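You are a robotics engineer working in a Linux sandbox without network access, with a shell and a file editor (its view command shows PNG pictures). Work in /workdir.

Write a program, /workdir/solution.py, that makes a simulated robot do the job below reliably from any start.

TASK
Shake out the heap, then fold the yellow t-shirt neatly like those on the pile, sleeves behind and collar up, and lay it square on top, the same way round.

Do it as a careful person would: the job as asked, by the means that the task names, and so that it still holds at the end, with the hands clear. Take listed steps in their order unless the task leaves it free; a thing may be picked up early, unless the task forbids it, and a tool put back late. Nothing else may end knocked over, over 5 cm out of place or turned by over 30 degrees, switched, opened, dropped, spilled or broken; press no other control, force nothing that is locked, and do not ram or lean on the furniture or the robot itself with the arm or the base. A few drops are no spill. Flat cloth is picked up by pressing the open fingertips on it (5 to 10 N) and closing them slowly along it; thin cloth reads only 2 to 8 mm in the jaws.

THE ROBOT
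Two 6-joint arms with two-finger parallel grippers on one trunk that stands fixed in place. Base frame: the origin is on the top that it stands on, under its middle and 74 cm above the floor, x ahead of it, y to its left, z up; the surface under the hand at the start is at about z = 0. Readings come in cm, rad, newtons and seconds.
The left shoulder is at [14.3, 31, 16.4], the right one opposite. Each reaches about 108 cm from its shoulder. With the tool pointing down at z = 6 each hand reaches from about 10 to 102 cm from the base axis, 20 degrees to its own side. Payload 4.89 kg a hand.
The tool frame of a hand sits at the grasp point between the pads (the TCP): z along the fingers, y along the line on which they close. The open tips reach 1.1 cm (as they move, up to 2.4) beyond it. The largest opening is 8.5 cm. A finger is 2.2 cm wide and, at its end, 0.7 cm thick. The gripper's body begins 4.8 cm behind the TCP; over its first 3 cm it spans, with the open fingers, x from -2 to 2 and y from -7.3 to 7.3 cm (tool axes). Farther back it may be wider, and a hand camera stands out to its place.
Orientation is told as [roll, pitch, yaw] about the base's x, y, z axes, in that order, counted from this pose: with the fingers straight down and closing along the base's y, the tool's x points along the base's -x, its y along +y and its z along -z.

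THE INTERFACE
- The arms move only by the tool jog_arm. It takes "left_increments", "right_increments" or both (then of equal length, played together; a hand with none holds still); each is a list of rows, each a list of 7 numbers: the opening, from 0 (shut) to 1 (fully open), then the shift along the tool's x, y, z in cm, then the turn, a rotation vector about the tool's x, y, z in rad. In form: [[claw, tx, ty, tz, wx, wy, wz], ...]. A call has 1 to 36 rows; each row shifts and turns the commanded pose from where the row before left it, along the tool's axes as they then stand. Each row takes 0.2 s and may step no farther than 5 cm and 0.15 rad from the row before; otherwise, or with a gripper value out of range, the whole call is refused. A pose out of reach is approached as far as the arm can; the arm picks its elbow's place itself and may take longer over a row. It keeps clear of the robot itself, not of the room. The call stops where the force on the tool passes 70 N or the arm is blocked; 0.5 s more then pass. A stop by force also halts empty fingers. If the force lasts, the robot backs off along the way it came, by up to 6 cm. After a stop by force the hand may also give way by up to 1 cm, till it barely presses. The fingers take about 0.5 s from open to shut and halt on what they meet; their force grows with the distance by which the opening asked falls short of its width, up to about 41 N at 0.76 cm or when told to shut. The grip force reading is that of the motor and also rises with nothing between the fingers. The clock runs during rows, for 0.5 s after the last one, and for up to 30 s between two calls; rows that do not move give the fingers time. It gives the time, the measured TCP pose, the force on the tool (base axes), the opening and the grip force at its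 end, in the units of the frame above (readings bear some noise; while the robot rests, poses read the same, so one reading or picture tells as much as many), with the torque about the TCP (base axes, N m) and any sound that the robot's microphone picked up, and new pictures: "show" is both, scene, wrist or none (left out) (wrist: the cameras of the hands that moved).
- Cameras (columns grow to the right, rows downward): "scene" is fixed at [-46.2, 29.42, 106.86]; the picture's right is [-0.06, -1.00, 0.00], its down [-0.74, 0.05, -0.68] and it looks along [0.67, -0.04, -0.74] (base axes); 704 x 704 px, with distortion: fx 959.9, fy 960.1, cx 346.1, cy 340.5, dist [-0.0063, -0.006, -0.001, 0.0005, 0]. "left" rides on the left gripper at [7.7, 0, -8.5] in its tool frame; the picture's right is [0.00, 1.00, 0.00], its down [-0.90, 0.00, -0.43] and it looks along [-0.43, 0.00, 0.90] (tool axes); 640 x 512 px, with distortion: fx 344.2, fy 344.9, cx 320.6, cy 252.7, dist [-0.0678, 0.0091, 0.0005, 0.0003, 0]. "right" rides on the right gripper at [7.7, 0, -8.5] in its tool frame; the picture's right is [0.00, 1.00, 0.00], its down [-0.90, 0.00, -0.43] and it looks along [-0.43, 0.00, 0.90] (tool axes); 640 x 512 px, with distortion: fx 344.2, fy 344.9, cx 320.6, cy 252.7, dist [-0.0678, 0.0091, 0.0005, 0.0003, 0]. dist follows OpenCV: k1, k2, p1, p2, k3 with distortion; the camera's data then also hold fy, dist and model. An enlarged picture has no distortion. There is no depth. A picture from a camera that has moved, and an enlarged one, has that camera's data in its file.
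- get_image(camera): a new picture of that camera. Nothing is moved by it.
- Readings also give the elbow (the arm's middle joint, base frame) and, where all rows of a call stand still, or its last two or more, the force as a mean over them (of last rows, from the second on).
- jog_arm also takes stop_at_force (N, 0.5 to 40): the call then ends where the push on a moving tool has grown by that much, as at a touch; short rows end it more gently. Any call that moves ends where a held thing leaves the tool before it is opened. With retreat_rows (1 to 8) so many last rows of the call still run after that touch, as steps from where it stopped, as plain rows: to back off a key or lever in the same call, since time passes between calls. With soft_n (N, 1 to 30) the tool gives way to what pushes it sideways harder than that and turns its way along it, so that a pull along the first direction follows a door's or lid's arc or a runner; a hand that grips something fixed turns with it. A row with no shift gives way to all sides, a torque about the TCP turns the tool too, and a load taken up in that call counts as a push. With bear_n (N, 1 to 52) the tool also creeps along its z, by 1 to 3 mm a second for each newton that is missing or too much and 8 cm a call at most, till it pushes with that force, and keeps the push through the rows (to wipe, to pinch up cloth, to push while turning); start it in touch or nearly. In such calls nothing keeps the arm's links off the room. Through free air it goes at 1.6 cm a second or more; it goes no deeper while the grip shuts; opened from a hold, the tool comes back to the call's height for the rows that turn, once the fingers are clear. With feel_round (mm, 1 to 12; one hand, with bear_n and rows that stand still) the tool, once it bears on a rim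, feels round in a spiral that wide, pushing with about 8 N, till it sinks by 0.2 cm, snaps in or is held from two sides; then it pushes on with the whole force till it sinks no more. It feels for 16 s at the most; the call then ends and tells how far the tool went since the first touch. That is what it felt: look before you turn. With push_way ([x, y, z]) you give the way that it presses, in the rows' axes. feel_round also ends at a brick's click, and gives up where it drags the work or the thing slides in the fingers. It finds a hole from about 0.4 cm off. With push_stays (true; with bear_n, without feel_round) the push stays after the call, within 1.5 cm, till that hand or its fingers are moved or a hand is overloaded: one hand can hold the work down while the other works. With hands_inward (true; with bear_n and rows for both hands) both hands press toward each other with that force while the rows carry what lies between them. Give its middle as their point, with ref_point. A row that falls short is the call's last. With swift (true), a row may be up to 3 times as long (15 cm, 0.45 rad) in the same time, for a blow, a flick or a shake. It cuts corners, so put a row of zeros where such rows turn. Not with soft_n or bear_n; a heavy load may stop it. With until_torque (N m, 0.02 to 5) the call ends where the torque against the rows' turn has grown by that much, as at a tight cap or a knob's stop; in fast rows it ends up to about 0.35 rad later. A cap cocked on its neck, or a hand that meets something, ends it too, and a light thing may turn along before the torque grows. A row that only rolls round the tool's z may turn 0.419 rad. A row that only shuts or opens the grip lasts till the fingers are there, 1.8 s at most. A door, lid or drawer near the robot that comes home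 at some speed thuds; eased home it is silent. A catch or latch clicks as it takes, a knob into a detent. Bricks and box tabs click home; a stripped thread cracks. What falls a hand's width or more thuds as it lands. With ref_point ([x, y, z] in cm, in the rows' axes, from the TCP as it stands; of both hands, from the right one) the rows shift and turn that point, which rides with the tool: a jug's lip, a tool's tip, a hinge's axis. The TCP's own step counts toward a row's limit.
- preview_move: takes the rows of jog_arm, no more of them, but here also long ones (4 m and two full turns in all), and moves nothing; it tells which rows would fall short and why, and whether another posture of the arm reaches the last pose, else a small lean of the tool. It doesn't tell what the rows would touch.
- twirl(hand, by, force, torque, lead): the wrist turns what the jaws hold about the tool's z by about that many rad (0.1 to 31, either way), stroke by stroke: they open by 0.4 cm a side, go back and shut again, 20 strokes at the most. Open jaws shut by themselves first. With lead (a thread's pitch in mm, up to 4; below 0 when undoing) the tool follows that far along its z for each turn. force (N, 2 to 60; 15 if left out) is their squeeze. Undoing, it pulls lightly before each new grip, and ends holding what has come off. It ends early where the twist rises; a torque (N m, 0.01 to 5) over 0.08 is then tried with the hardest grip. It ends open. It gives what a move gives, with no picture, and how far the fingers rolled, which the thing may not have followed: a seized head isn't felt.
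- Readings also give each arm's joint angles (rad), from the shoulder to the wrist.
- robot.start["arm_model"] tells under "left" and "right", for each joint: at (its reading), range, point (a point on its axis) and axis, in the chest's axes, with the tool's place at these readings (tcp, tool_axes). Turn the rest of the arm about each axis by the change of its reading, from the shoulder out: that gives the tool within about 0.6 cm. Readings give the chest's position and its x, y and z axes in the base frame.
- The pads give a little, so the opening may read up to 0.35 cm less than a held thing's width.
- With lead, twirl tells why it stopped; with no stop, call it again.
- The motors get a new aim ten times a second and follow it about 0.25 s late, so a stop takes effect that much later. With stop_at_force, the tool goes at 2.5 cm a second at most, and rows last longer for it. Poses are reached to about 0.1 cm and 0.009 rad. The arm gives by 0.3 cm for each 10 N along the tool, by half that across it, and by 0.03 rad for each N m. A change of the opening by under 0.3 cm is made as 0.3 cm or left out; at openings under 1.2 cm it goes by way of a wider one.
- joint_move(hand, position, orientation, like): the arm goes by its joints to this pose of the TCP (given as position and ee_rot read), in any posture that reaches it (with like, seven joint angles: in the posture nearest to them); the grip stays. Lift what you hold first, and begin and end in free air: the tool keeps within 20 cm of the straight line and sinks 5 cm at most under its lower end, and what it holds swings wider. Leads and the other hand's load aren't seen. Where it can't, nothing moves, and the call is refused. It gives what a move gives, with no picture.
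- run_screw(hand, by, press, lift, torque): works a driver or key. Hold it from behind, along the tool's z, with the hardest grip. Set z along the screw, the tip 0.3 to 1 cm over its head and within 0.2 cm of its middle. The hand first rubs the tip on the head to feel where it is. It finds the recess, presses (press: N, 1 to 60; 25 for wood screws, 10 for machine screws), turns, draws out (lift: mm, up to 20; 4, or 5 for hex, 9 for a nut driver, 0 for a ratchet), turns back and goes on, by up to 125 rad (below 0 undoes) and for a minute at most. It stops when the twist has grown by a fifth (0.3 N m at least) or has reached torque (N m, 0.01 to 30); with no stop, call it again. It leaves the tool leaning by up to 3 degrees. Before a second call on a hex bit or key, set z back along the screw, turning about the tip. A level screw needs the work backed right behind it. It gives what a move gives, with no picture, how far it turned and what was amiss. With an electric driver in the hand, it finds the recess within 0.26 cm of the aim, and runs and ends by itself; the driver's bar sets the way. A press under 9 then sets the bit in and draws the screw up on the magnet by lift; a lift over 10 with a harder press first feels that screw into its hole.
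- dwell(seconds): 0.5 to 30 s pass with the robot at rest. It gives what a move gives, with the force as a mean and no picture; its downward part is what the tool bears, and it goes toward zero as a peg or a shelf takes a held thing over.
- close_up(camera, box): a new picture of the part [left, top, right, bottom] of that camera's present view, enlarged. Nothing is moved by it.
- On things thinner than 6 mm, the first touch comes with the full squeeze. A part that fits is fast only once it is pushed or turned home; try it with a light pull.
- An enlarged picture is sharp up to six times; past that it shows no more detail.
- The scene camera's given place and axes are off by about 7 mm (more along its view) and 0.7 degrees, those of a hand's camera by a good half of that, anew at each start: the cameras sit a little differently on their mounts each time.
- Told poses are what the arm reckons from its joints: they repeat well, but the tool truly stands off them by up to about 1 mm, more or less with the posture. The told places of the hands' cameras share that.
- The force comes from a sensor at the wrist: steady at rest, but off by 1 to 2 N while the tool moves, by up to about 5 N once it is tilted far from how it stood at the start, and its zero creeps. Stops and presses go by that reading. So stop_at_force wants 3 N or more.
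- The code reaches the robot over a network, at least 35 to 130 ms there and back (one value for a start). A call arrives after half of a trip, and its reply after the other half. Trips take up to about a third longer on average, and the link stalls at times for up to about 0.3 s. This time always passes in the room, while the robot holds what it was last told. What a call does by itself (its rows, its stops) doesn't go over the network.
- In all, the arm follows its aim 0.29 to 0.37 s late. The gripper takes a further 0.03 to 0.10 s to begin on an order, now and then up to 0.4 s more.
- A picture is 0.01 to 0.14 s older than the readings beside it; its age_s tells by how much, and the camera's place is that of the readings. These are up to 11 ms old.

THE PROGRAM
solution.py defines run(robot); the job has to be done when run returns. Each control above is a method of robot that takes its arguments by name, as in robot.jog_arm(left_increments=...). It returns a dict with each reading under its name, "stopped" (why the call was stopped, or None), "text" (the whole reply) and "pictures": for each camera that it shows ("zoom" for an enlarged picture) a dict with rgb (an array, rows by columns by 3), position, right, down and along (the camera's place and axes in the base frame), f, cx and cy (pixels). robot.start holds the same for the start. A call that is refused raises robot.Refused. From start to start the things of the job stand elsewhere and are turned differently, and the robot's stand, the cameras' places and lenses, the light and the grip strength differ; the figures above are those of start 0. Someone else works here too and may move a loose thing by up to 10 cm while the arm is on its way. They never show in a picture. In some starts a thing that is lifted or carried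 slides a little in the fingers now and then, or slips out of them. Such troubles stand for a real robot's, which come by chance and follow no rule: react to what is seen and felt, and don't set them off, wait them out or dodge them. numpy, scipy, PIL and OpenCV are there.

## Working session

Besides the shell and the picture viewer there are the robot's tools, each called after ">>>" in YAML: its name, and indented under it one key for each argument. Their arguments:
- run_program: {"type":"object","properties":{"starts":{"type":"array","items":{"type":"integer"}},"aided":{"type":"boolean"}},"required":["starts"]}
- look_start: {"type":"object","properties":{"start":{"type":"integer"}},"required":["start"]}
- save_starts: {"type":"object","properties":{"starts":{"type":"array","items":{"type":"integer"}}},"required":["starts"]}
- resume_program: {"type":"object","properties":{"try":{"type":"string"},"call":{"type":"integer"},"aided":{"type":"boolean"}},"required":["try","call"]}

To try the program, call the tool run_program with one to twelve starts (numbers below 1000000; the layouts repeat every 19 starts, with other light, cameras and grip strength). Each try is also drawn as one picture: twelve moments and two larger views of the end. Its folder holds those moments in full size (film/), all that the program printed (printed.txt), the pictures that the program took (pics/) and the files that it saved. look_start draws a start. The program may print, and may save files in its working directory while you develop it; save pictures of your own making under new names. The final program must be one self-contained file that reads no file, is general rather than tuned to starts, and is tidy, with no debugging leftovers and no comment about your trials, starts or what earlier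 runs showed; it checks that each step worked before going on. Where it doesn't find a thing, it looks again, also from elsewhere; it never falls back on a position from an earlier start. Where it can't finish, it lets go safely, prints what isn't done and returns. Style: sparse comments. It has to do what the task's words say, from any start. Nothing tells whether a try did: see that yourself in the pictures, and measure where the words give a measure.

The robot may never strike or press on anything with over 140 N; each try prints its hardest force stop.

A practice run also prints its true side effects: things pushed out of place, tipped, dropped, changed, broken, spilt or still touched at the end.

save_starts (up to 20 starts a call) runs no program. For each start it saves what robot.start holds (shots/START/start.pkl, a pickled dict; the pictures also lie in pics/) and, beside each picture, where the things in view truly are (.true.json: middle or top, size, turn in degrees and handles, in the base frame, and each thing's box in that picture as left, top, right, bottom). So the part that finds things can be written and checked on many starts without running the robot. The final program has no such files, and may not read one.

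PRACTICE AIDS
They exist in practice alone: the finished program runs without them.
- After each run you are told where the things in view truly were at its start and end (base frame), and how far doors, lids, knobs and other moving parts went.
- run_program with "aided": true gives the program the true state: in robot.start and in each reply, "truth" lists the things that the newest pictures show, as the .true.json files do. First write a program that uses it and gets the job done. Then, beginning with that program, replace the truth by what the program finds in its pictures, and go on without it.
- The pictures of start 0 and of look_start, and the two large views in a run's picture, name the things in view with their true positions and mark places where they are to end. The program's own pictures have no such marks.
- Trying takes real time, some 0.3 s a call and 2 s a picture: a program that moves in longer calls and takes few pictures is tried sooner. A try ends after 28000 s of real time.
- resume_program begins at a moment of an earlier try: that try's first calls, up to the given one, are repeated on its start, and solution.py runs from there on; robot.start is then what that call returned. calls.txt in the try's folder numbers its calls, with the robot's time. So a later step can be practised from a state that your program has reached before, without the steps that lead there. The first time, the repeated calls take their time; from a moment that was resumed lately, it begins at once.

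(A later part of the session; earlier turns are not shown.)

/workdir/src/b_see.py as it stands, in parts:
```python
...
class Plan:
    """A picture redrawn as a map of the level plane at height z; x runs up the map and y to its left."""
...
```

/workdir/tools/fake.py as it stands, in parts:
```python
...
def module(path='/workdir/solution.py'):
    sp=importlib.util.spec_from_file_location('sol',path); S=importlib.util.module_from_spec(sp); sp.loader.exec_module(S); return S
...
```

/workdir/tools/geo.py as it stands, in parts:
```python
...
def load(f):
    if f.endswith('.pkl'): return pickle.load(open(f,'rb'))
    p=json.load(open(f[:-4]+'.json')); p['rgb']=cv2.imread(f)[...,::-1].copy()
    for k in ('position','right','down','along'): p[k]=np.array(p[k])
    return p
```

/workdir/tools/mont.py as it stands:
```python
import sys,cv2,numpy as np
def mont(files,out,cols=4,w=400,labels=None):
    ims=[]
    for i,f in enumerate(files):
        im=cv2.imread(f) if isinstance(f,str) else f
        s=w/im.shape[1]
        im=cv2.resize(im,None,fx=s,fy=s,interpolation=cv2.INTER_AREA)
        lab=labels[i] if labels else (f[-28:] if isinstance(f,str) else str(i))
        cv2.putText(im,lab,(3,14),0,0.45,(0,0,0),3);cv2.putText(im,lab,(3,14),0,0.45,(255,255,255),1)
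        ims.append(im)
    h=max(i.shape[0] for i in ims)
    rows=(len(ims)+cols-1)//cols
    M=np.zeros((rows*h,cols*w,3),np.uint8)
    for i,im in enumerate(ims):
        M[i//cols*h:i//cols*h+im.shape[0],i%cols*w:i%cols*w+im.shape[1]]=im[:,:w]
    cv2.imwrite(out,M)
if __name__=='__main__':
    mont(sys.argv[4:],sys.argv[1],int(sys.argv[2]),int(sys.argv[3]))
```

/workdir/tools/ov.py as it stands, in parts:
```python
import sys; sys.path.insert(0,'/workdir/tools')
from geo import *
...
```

View /workdir/view/m1.png

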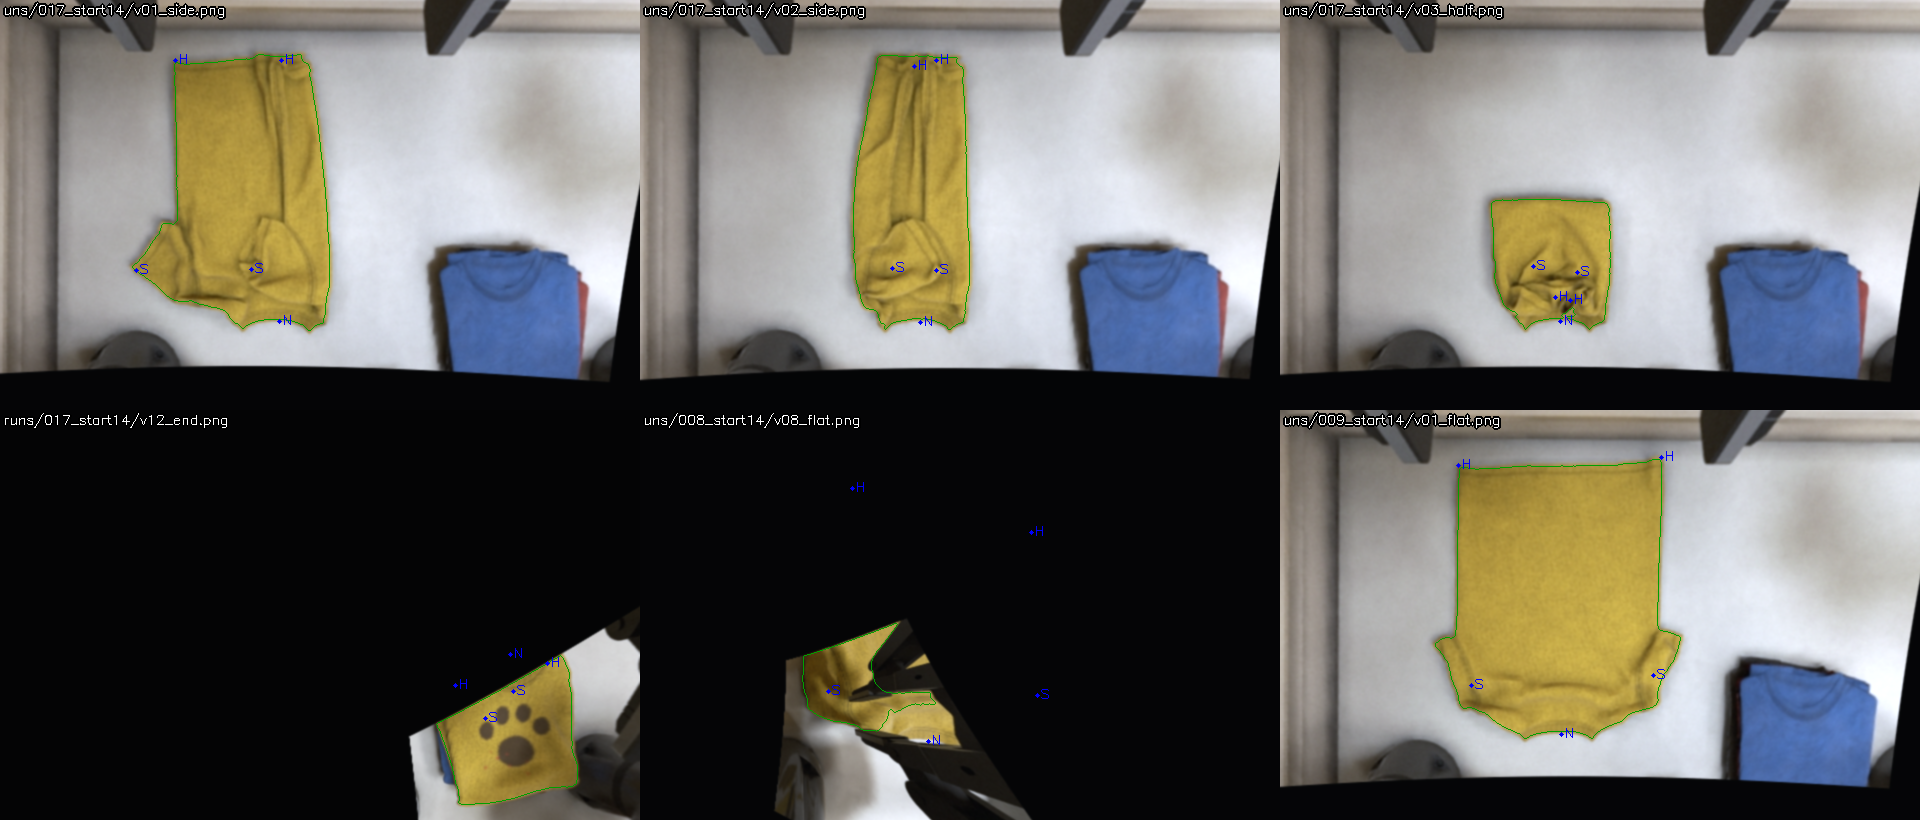

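View /workdir/view/m2.png

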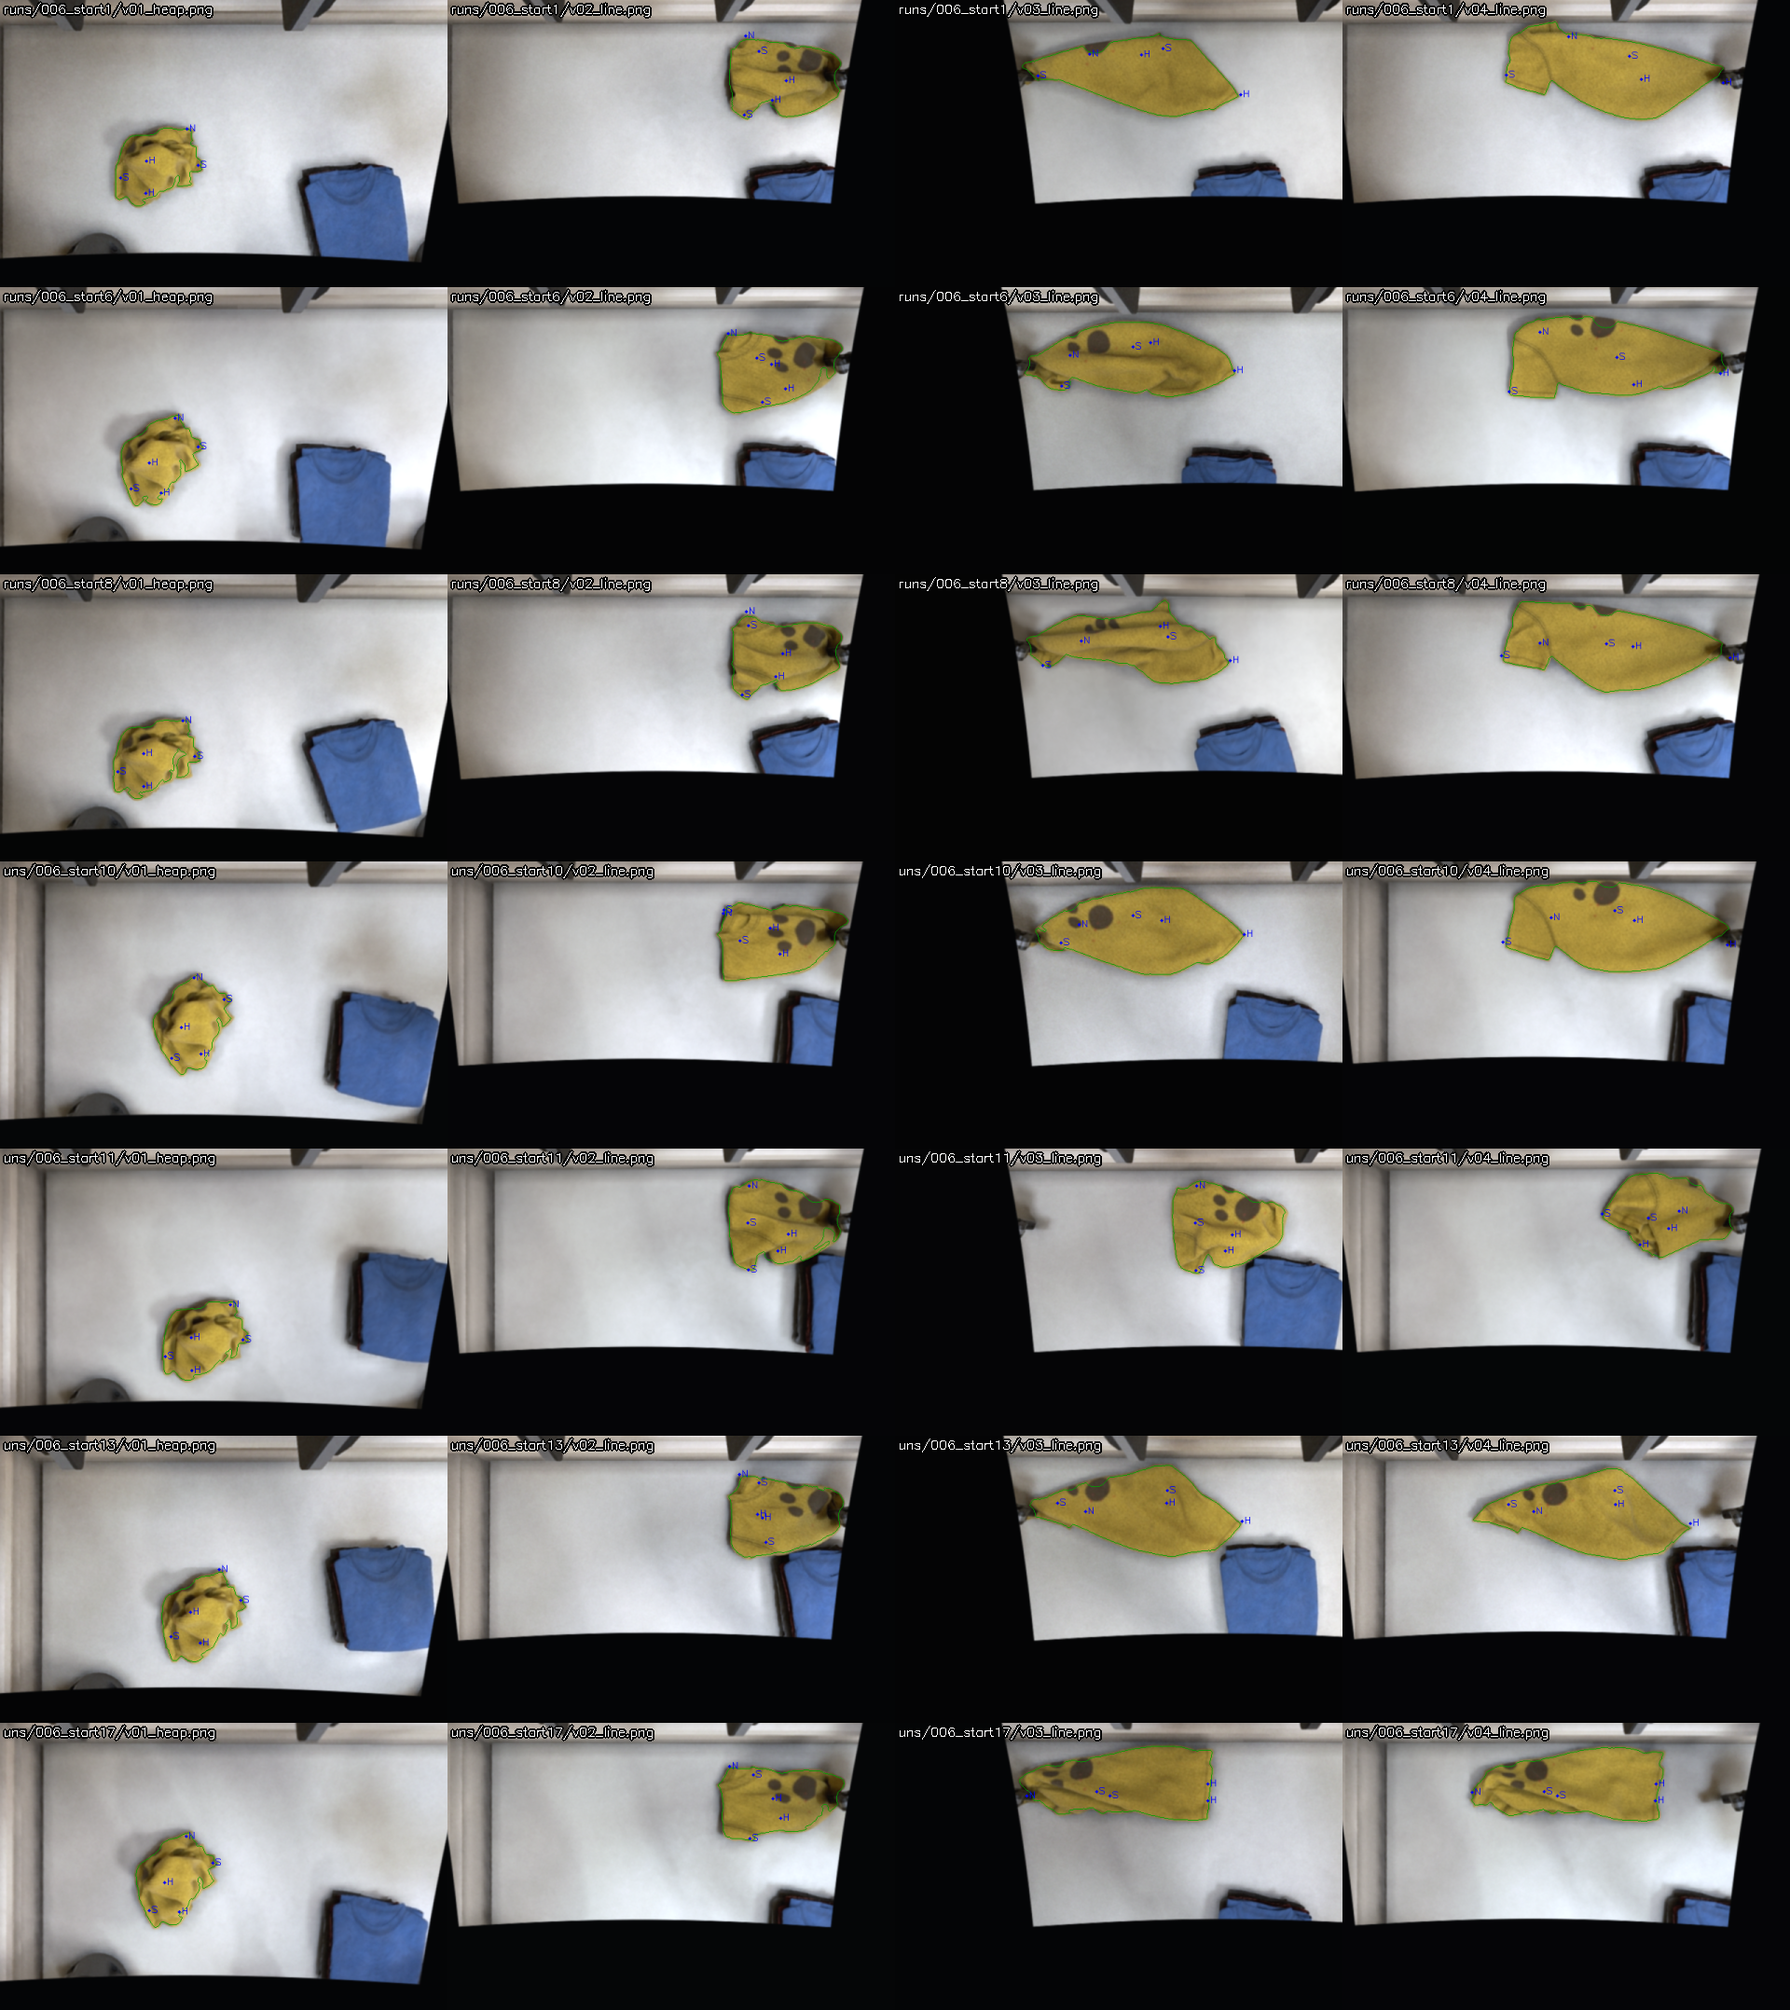

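```bash
cd /workdir; cat tools/geo.py | head -60; python - <<'E'
import json,glob,pickle,numpy as np
W={**{k:55 for k in (7,9,10,11,12,13,14,17,18)},**{k:65 for k in (1,3,4,5,6,8,15,16)},0:75,2:75}
for s in range(19):
    T={}
    for f in glob.glob(f'shots/{s}/pics/*.true.json'):
        for t in json.load(open(f))['things']: T[t['name']]=t
    st=pickle.load(open(f'shots/{s}/start.pkl','rb'))
    y=T.get('yellow t-shirt'); b=T.get('folded blue t-shirt')
    out=f"{s} wall {W[s]} heap {y and y['centre']} L{st['left_position']} R{st['right_position']}"
    if b:
        u=np.radians(b['yaw']+90); U=np.array([np.cos(u),np.sin(u)]); V=np.array([-U[1],U[0]]); c=np.array(b['centre'][:2])
        out+=f" blue {b['centre']} dir {b['yaw']+90:.0f} FL {(c+12.2*U+10.75*V).round(1)} RL {(c-12.2*U+10.75*V).round(1)}"
    print(out, [k for k in T if 'yellow' not in k and 'blue' not in k])
E
```

```text
import numpy as np, cv2, pickle, json
def project(p, X):
    d = np.asarray(X,float) - np.asarray(p["position"])
    z = d @ np.asarray(p["along"])
    z = np.where(z>1e-3,z,np.nan)
    x, y = d @ np.asarray(p["right"]) / z, d @ np.asarray(p["down"]) / z
    if p.get("dist") is not None:
        k1, k2, p1, p2, k3 = p["dist"]
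        r = x*x + y*y
        g = 1 + k1*r + k2*r*r + k3*r**3
        x, y = x*g + 2*p1*x*y + p2*(r + 2*x*x), y*g + p1*(r + 2*y*y) + 2*p2*x*y
    return np.stack([p["cx"] + p["f"]*x, p["cy"] + p.get("fy", p["f"])*y], -1)
def ortho(p, x0=-15,x1=80,y0=-80,y1=90,res=4,z=0,grid=True):
    xs=x1-np.arange(int((x1-x0)*res))/res; ys=y1-np.arange(int((y1-y0)*res))/res
    X=np.stack(np.broadcast_arrays(xs[:,None],ys[None,:],float(z)),-1)
    uv=np.nan_to_num(project(p,X),nan=-1e4).astype(np.float32)
    im=cv2.remap(np.ascontiguousarray(p['rgb'][...,::-1]),uv[...,0],uv[...,1],cv2.INTER_LINEAR)
    return drawgrid(im,x0,x1,y0,y1,res) if grid else im
def drawgrid(im,x0,x1,y0,y1,res):
    im=im.copy()
    for x in range(int(np.ceil(x0/10))*10,int(x1),10):
        for y in range(int(np.ceil(y0/10))*10,int(y1),10):
            cv2.drawMarker(im,(int((y1-y)*res),int((x1-x)*res)),(255,255,0),cv2.MARKER_CROSS,5)
        cv2.putText(im,str(x),(0,int((x1-x)*res)+4),0,0.35,(255,255,0))
    for y in range(int(np.ceil(y0/10))*10,int(y1),10):
        cv2.putText(im,str(y),(int((y1-y)*res)-8,im.shape[0]-3),0,0.35,(255,255,0))
    return im
def load(f):
    if f.endswith('.pkl'): return pickle.load(open(f,'rb'))
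    p=json.load(open(f[:-4]+'.json')); p['rgb']=cv2.imread(f)[...,::-1].copy()
    for k in ('position','right','down','along'): p[k]=np.array(p[k])
    return p
0 wall 75 heap [27.6, 47.9, 3.5] L[48.5, 57.27, 33.91] R[47.53, 0.52, 27.27] blue [22.9, -15.4, 5.2] dir 31 FL [27.8  0.1] RL [  6.9 -12.5] ['folded red t-shirt', 'folded grey t-shirt']
1 wall 65 heap [30.3, 27.9, 3.5] L[35.74, 51.15, 30.12] R[38.73, 3.22, 31.98] blue [18.0, -17.6, 5.2] dir 8 FL [28.6 -5.3] RL [ 4.4 -8.7] ['folded red t-shirt', 'folded grey t-shirt']
2 wall 75 heap [31.6, 47.7, 3.5] L[41.73, 54.41, 33.13] R[38.34, 6.48, 28.51] blue [22.6, -14.1, 5.2] dir -27 FL [ 38.4 -10.1] RL [16.6  1. ] ['folded red t-shirt', 'folded grey t-shirt']
3 wall 65 heap [29.4, 35.9, 3.5] L[37.69, 46.06, 35.55] R[47.27, 3.61, 28.31] blue [28.7, -20.3, 5.2] dir -23 FL [ 44.1 -15.2] RL [21.7 -5.6] ['folded red t-shirt', 'folded grey t-shirt']
4 wall 65 heap [31.5, 29.6, 3.5] L[38.35, 52.19, 36.39] R[38.67, 3.99, 36.09] blue [25.8, -21.8, 5.2] dir 12 FL [35.5 -8.7] RL [ 11.6 -13.8] ['folded red t-shirt']
5 wall 65 heap [28.8, 28.5, 3.5] L[44.36, 50.82, 31.46] R[56.12, 0.02, 31.67] []
6 wall 65 heap [27.6, 27.3, 3.5] L[30.58, 47.02, 32.62] R[38.48, 5.14, 30.66] blue [18.9, -14.4, 5.2] dir -1 FL [31.3 -3.9] RL [ 6.9 -3.4] ['folded red t-shirt', 'folded grey t-shirt']
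7 wall 55 heap [28.8, 20.2, 3.5] L[38.97, 40.34, 27.46] R[47.34, 3.55, 28.69] []
8 wall 65 heap [26.0, 28.6, 3.5] L[33.58, 44.91, 32.02] R[38.45, 5.93, 29.83] blue [22.2, -19.1, 5.2] dir 15 FL [31.2 -5.6] RL [  7.6 -11.9] ['folded red t-shirt', 'folded grey t-shirt']
9 wall 55 heap [26.6, 27.2, 3.5] L[33.31, 45.18, 31.39] R[47.27, 4.61, 30.24] []
10 wall 55 heap [30.4, 20.0, 3.5] L[32.35, 45.86, 33.78] R[47.11, 5.87, 28.88] blue [24.9, -22.9, 5.2] dir -9 FL [ 38.6 -14.2] RL [ 14.5 -10.4] ['folded red t-shirt']
11 wall 55 heap [23.6, 17.2, 3.5] L[37.23, 41.99, 27.19] R[47.44, 0.98, 29.48] blue [30.9, -27.8, 5.2] dir -6 FL [ 44.2 -18.4] RL [ 19.9 -15.8] ['folded red t-shirt', 'folded grey t-shirt']
12 wall 55 heap [26.9, 17.0, 3.5] L[36.05, 43.0, 34.42] R[38.27, 6.35, 28.24] blue [29.8, -22.2, 5.2] dir 31 FL [34.7 -6.7] RL [ 13.8 -19.3] ['folded red t-shirt', 'folded grey t-shirt']
13 wall 55 heap [27.3, 17.5, 3.5] L[32.21, 45.9, 27.35] R[38.26, 6.72, 29.55] blue [31.5, -23.2, 5.2] dir 4 FL [ 42.9 -11.6] RL [ 18.6 -13.3] ['folded red t-shirt', 'folded grey t-shirt']
14 wall 55 heap [30.5, 26.7, 3.5] L[38.35, 40.92, 37.26] R[38.57, 4.68, 31.85] blue [14.9, -19.7, 5.2] dir -6 FL [ 28.2 -10.3] RL [ 3.9 -7.7] ['folded red t-shirt']
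15 wall 65 heap [30.9, 34.9, 3.5] L[34.87, 43.95, 30.05] R[38.58, 4.61, 30.79] blue [27.5, -25.4, 5.2] dir 21 FL [ 35. -11.] RL [ 12.3 -19.7] ['folded red t-shirt', 'folded grey t-shirt']
16 wall 65 heap [30.7, 36.9, 3.5] L[48.52, 52.34, 28.58] R[47.39, 2.62, 31.77] blue [21.5, -21.6, 5.2] dir -4 FL [ 34.4 -11.7] RL [ 10.1 -10. ] []
17 wall 55 heap [31.5, 23.7, 3.5] L[34.18, 44.44, 28.37] R[38.33, 6.41, 30.93] blue [15.7, -21.4, 5.2] dir -9 FL [ 29.4 -12.7] RL [ 5.3 -8.9] []
18 wall 55 heap [22.3, 16.6, 3.5] L[36.65, 42.42, 28.78] R[47.31, 3.48, 28.14] blue [25.6, -21.0, 5.2] dir 24 FL [32.4 -6.2] RL [ 10.1 -16.1] ['folded red t-shirt', 'folded grey t-shirt']
```

```bash
cd /workdir; python tools/mont.py view/m1.png 4 480 runs/017_start14/v0[4-9]*.png runs/017_start14/v1[01]*.png; grep -n "truth\|true" -i runs/017_start14/printed.txt | tail -3; python - <<'E'
import pickle
p=pickle.load(open('/workdir/runs/017_start14/v12_end.pkl','rb'))
for t in p['truth']: print(t)
print({k:(v if k not in('rgb','truth') else '') for k,v in p.items()})
E
```

```text
32:    truth H [[29.6, -11.5, 4.4], [29.9, -24.6, 2.5]] S [[25.2, -15.5, 8.3], [28.7, -20.6, 6.6]] N [32.9, -20.1, 1.6] open 0.22 top 18.0
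34:    truth H [[29.6, -11.5, 4.4], [29.9, -24.6, 2.5]] S [[25.2, -15.5, 8.3], [28.7, -20.6, 6.6]] N [32.9, -20.1, 1.6] open 0.22 top 18.0
35:    truth H [[22.8, -10.8, 6.8], [26.5, -26.1, 7.1]] S [[17.3, -15.9, 7.8], [21.9, -20.5, 6.8]] N [28.0, -20.0, 6.4] open 0.29 top 9.9
{'name': 'yellow t-shirt', 'centre': [15.2, -19.8, 7.3], 'corners': [[2.8, -11.1, 7.3], [6.4, -31.1, 6.7], [28.6, -28.4, 7.8], [23.0, -8.4, 8.7]], 'top_z': 9.9, 'own_corners': [[22.8, -10.8, 6.8], [26.5, -26.1, 7.1], [17.3, -15.9, 7.8], [21.9, -20.5, 6.8]], 'lies_open': 0.29, 'neck': [28.0, -20.0, 6.4]}
{'name': 'folded blue t-shirt', 'centre': [16.4, -17.8, 5.2], 'size': [21.5, 24.4, 2.1], 'yaw': -87.0, 'tilt': 0, 'foot_top_z': [4.1, 6.2]}
{'name': 'folded red t-shirt', 'centre': [15.0, -20.8, 3.1], 'size': [21.5, 24.4, 2.1], 'yaw': -95.0, 'tilt': 0, 'foot_top_z': [1.9, 4.3]}
{'name': 'folded grey t-shirt', 'centre': [15.6, -20.4, 1.0], 'size': [21.5, 24.4, 2.1], 'yaw': -97.0, 'tilt': 0, 'foot_top_z': [-0.2, 2.2]}
{'position': array([20.45, -3.  , 41.8 ]), 'right': array([ 0.6604,  0.0356, -0.7501]), 'down': array([ 0.5082, -0.7566,  0.4115]), 'along': array([-0.5529, -0.6529, -0.5178]), 'f': 344.2, 'cx': 320.6, 'cy': 252.7, 'fy': 344.9, 'dist': array([-0.0678,  0.0091,  0.0005,  0.0003,  0.    ]), 'model': 'radial', 'age_s': 0.085, 'rgb': '', 'truth': ''}
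```

View /workdir/view/m1.png

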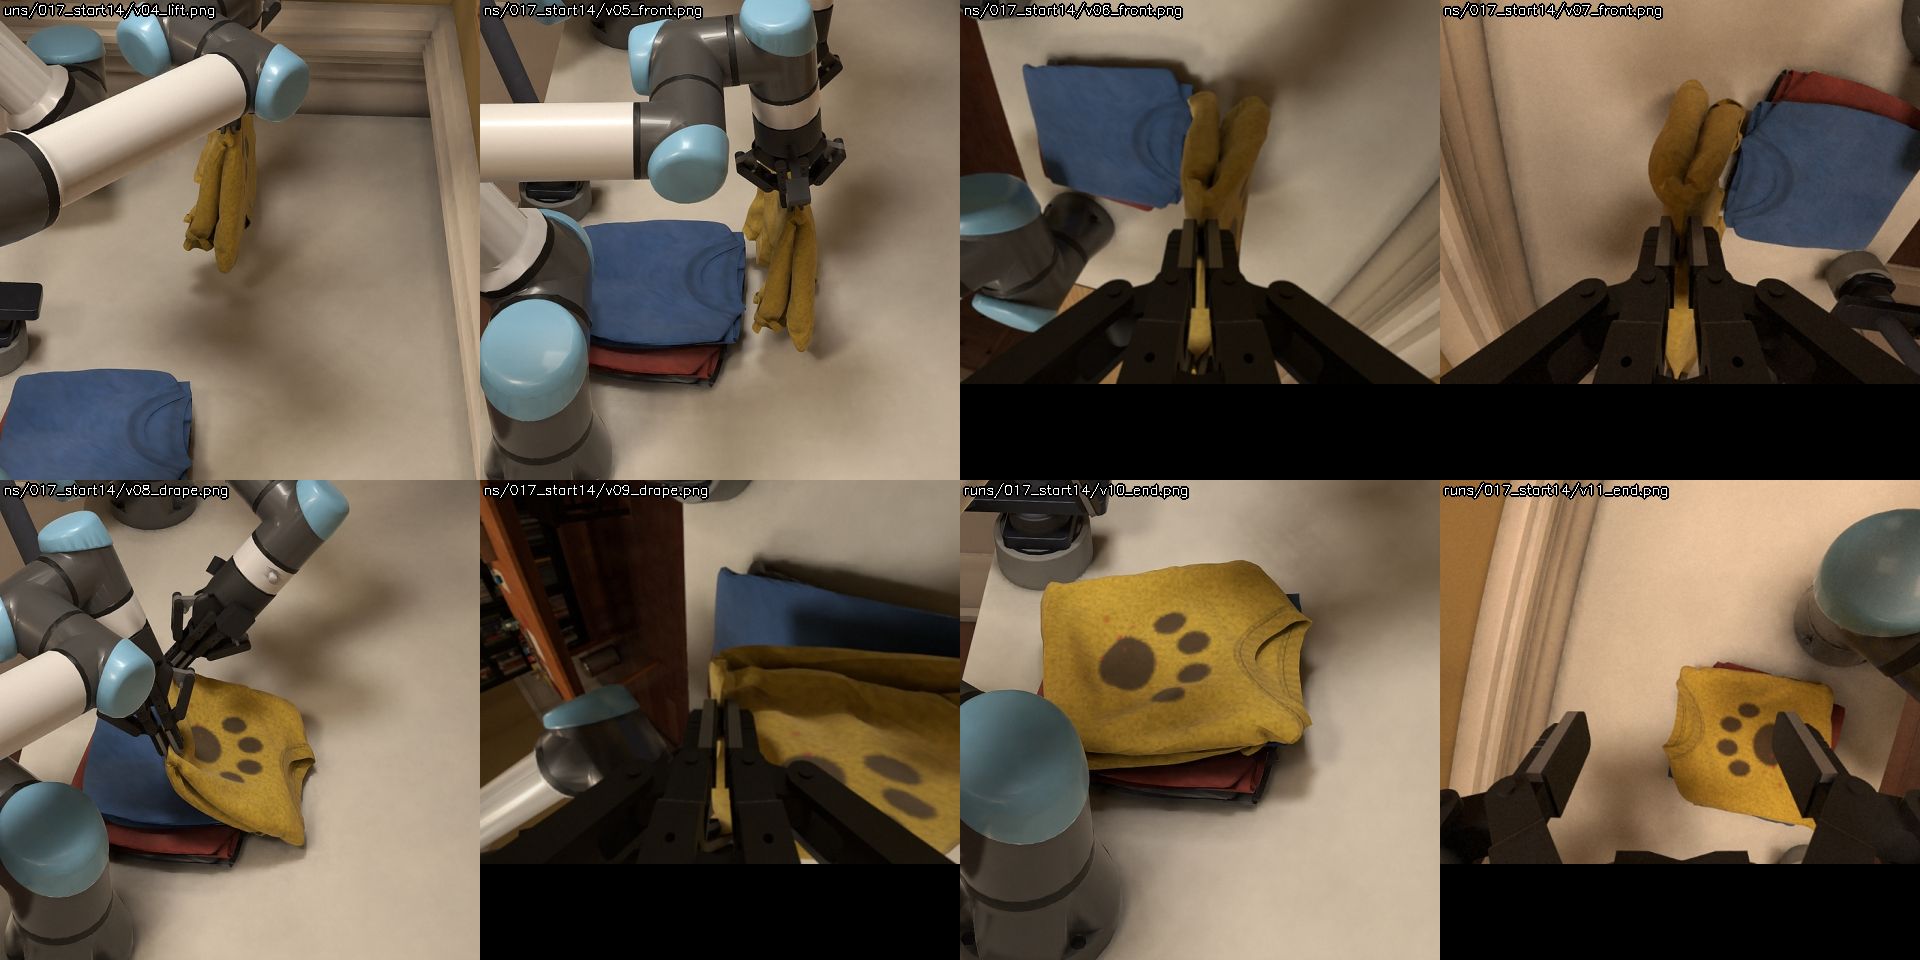

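```bash
cd /workdir; cat > /tmp/w.py <<'E'
import sys,glob,pickle; sys.path.insert(0,'/workdir/tools')
from fake import *
import cv2
S=module()
import matplotlib
E
python /tmp/w.py; cat > /tmp/w.py <<'E'
import sys,glob,pickle; sys.path.insert(0,'/workdir/tools')
from fake import *
import cv2
S=module(); ims=[]
for f in sorted(glob.glob('runs/006_*/v01*.pkl'))+['runs/010_start14/v05_flat.pkl']:
    p=pickle.load(open(f,'rb')); P=S.Plan(p,0); g=np.log(P.colour.mean(-1)); g[~P.seen]=np.nan
    X,Y=P.xy[:,0,0],P.xy[0,:,1]
    a=np.nanmedian(g[:,(Y>-25)&(Y<40)],1); b=np.nanmedian(g[(X>25)&(X<58)],0)
    im=np.full((130,1400,3),255,np.uint8)
    for v,c,x0,sc,o in((a,X,50,25,0),(b,Y,40,20,600)):
        k=np.isfinite(v)&(c>x0)
        cv2.polylines(im,[np.c_[o+(c[k]-x0)*sc,20-v[k]*80].astype(np.int32)],False,(0,0,0))
        for t in range(x0,80,5): cv2.putText(im,str(t),(o+(t-x0)*sc,125),0,.35,(0,0,255)); cv2.line(im,(o+(t-x0)*sc,0),(o+(t-x0)*sc,130),(200,200,255))
    cv2.putText(im,f,(5,60),0,.4,(255,0,0)); ims.append(im)
cv2.imwrite('view/m1.png',np.vstack(ims))
E
python /tmp/w.py 2>/dev/null
```

```text
Traceback (most recent call last):
  File "/tmp/w.py", line 5, in <module>
    import matplotlib
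ModuleNotFoundError: No module named 'matplotlib'
```

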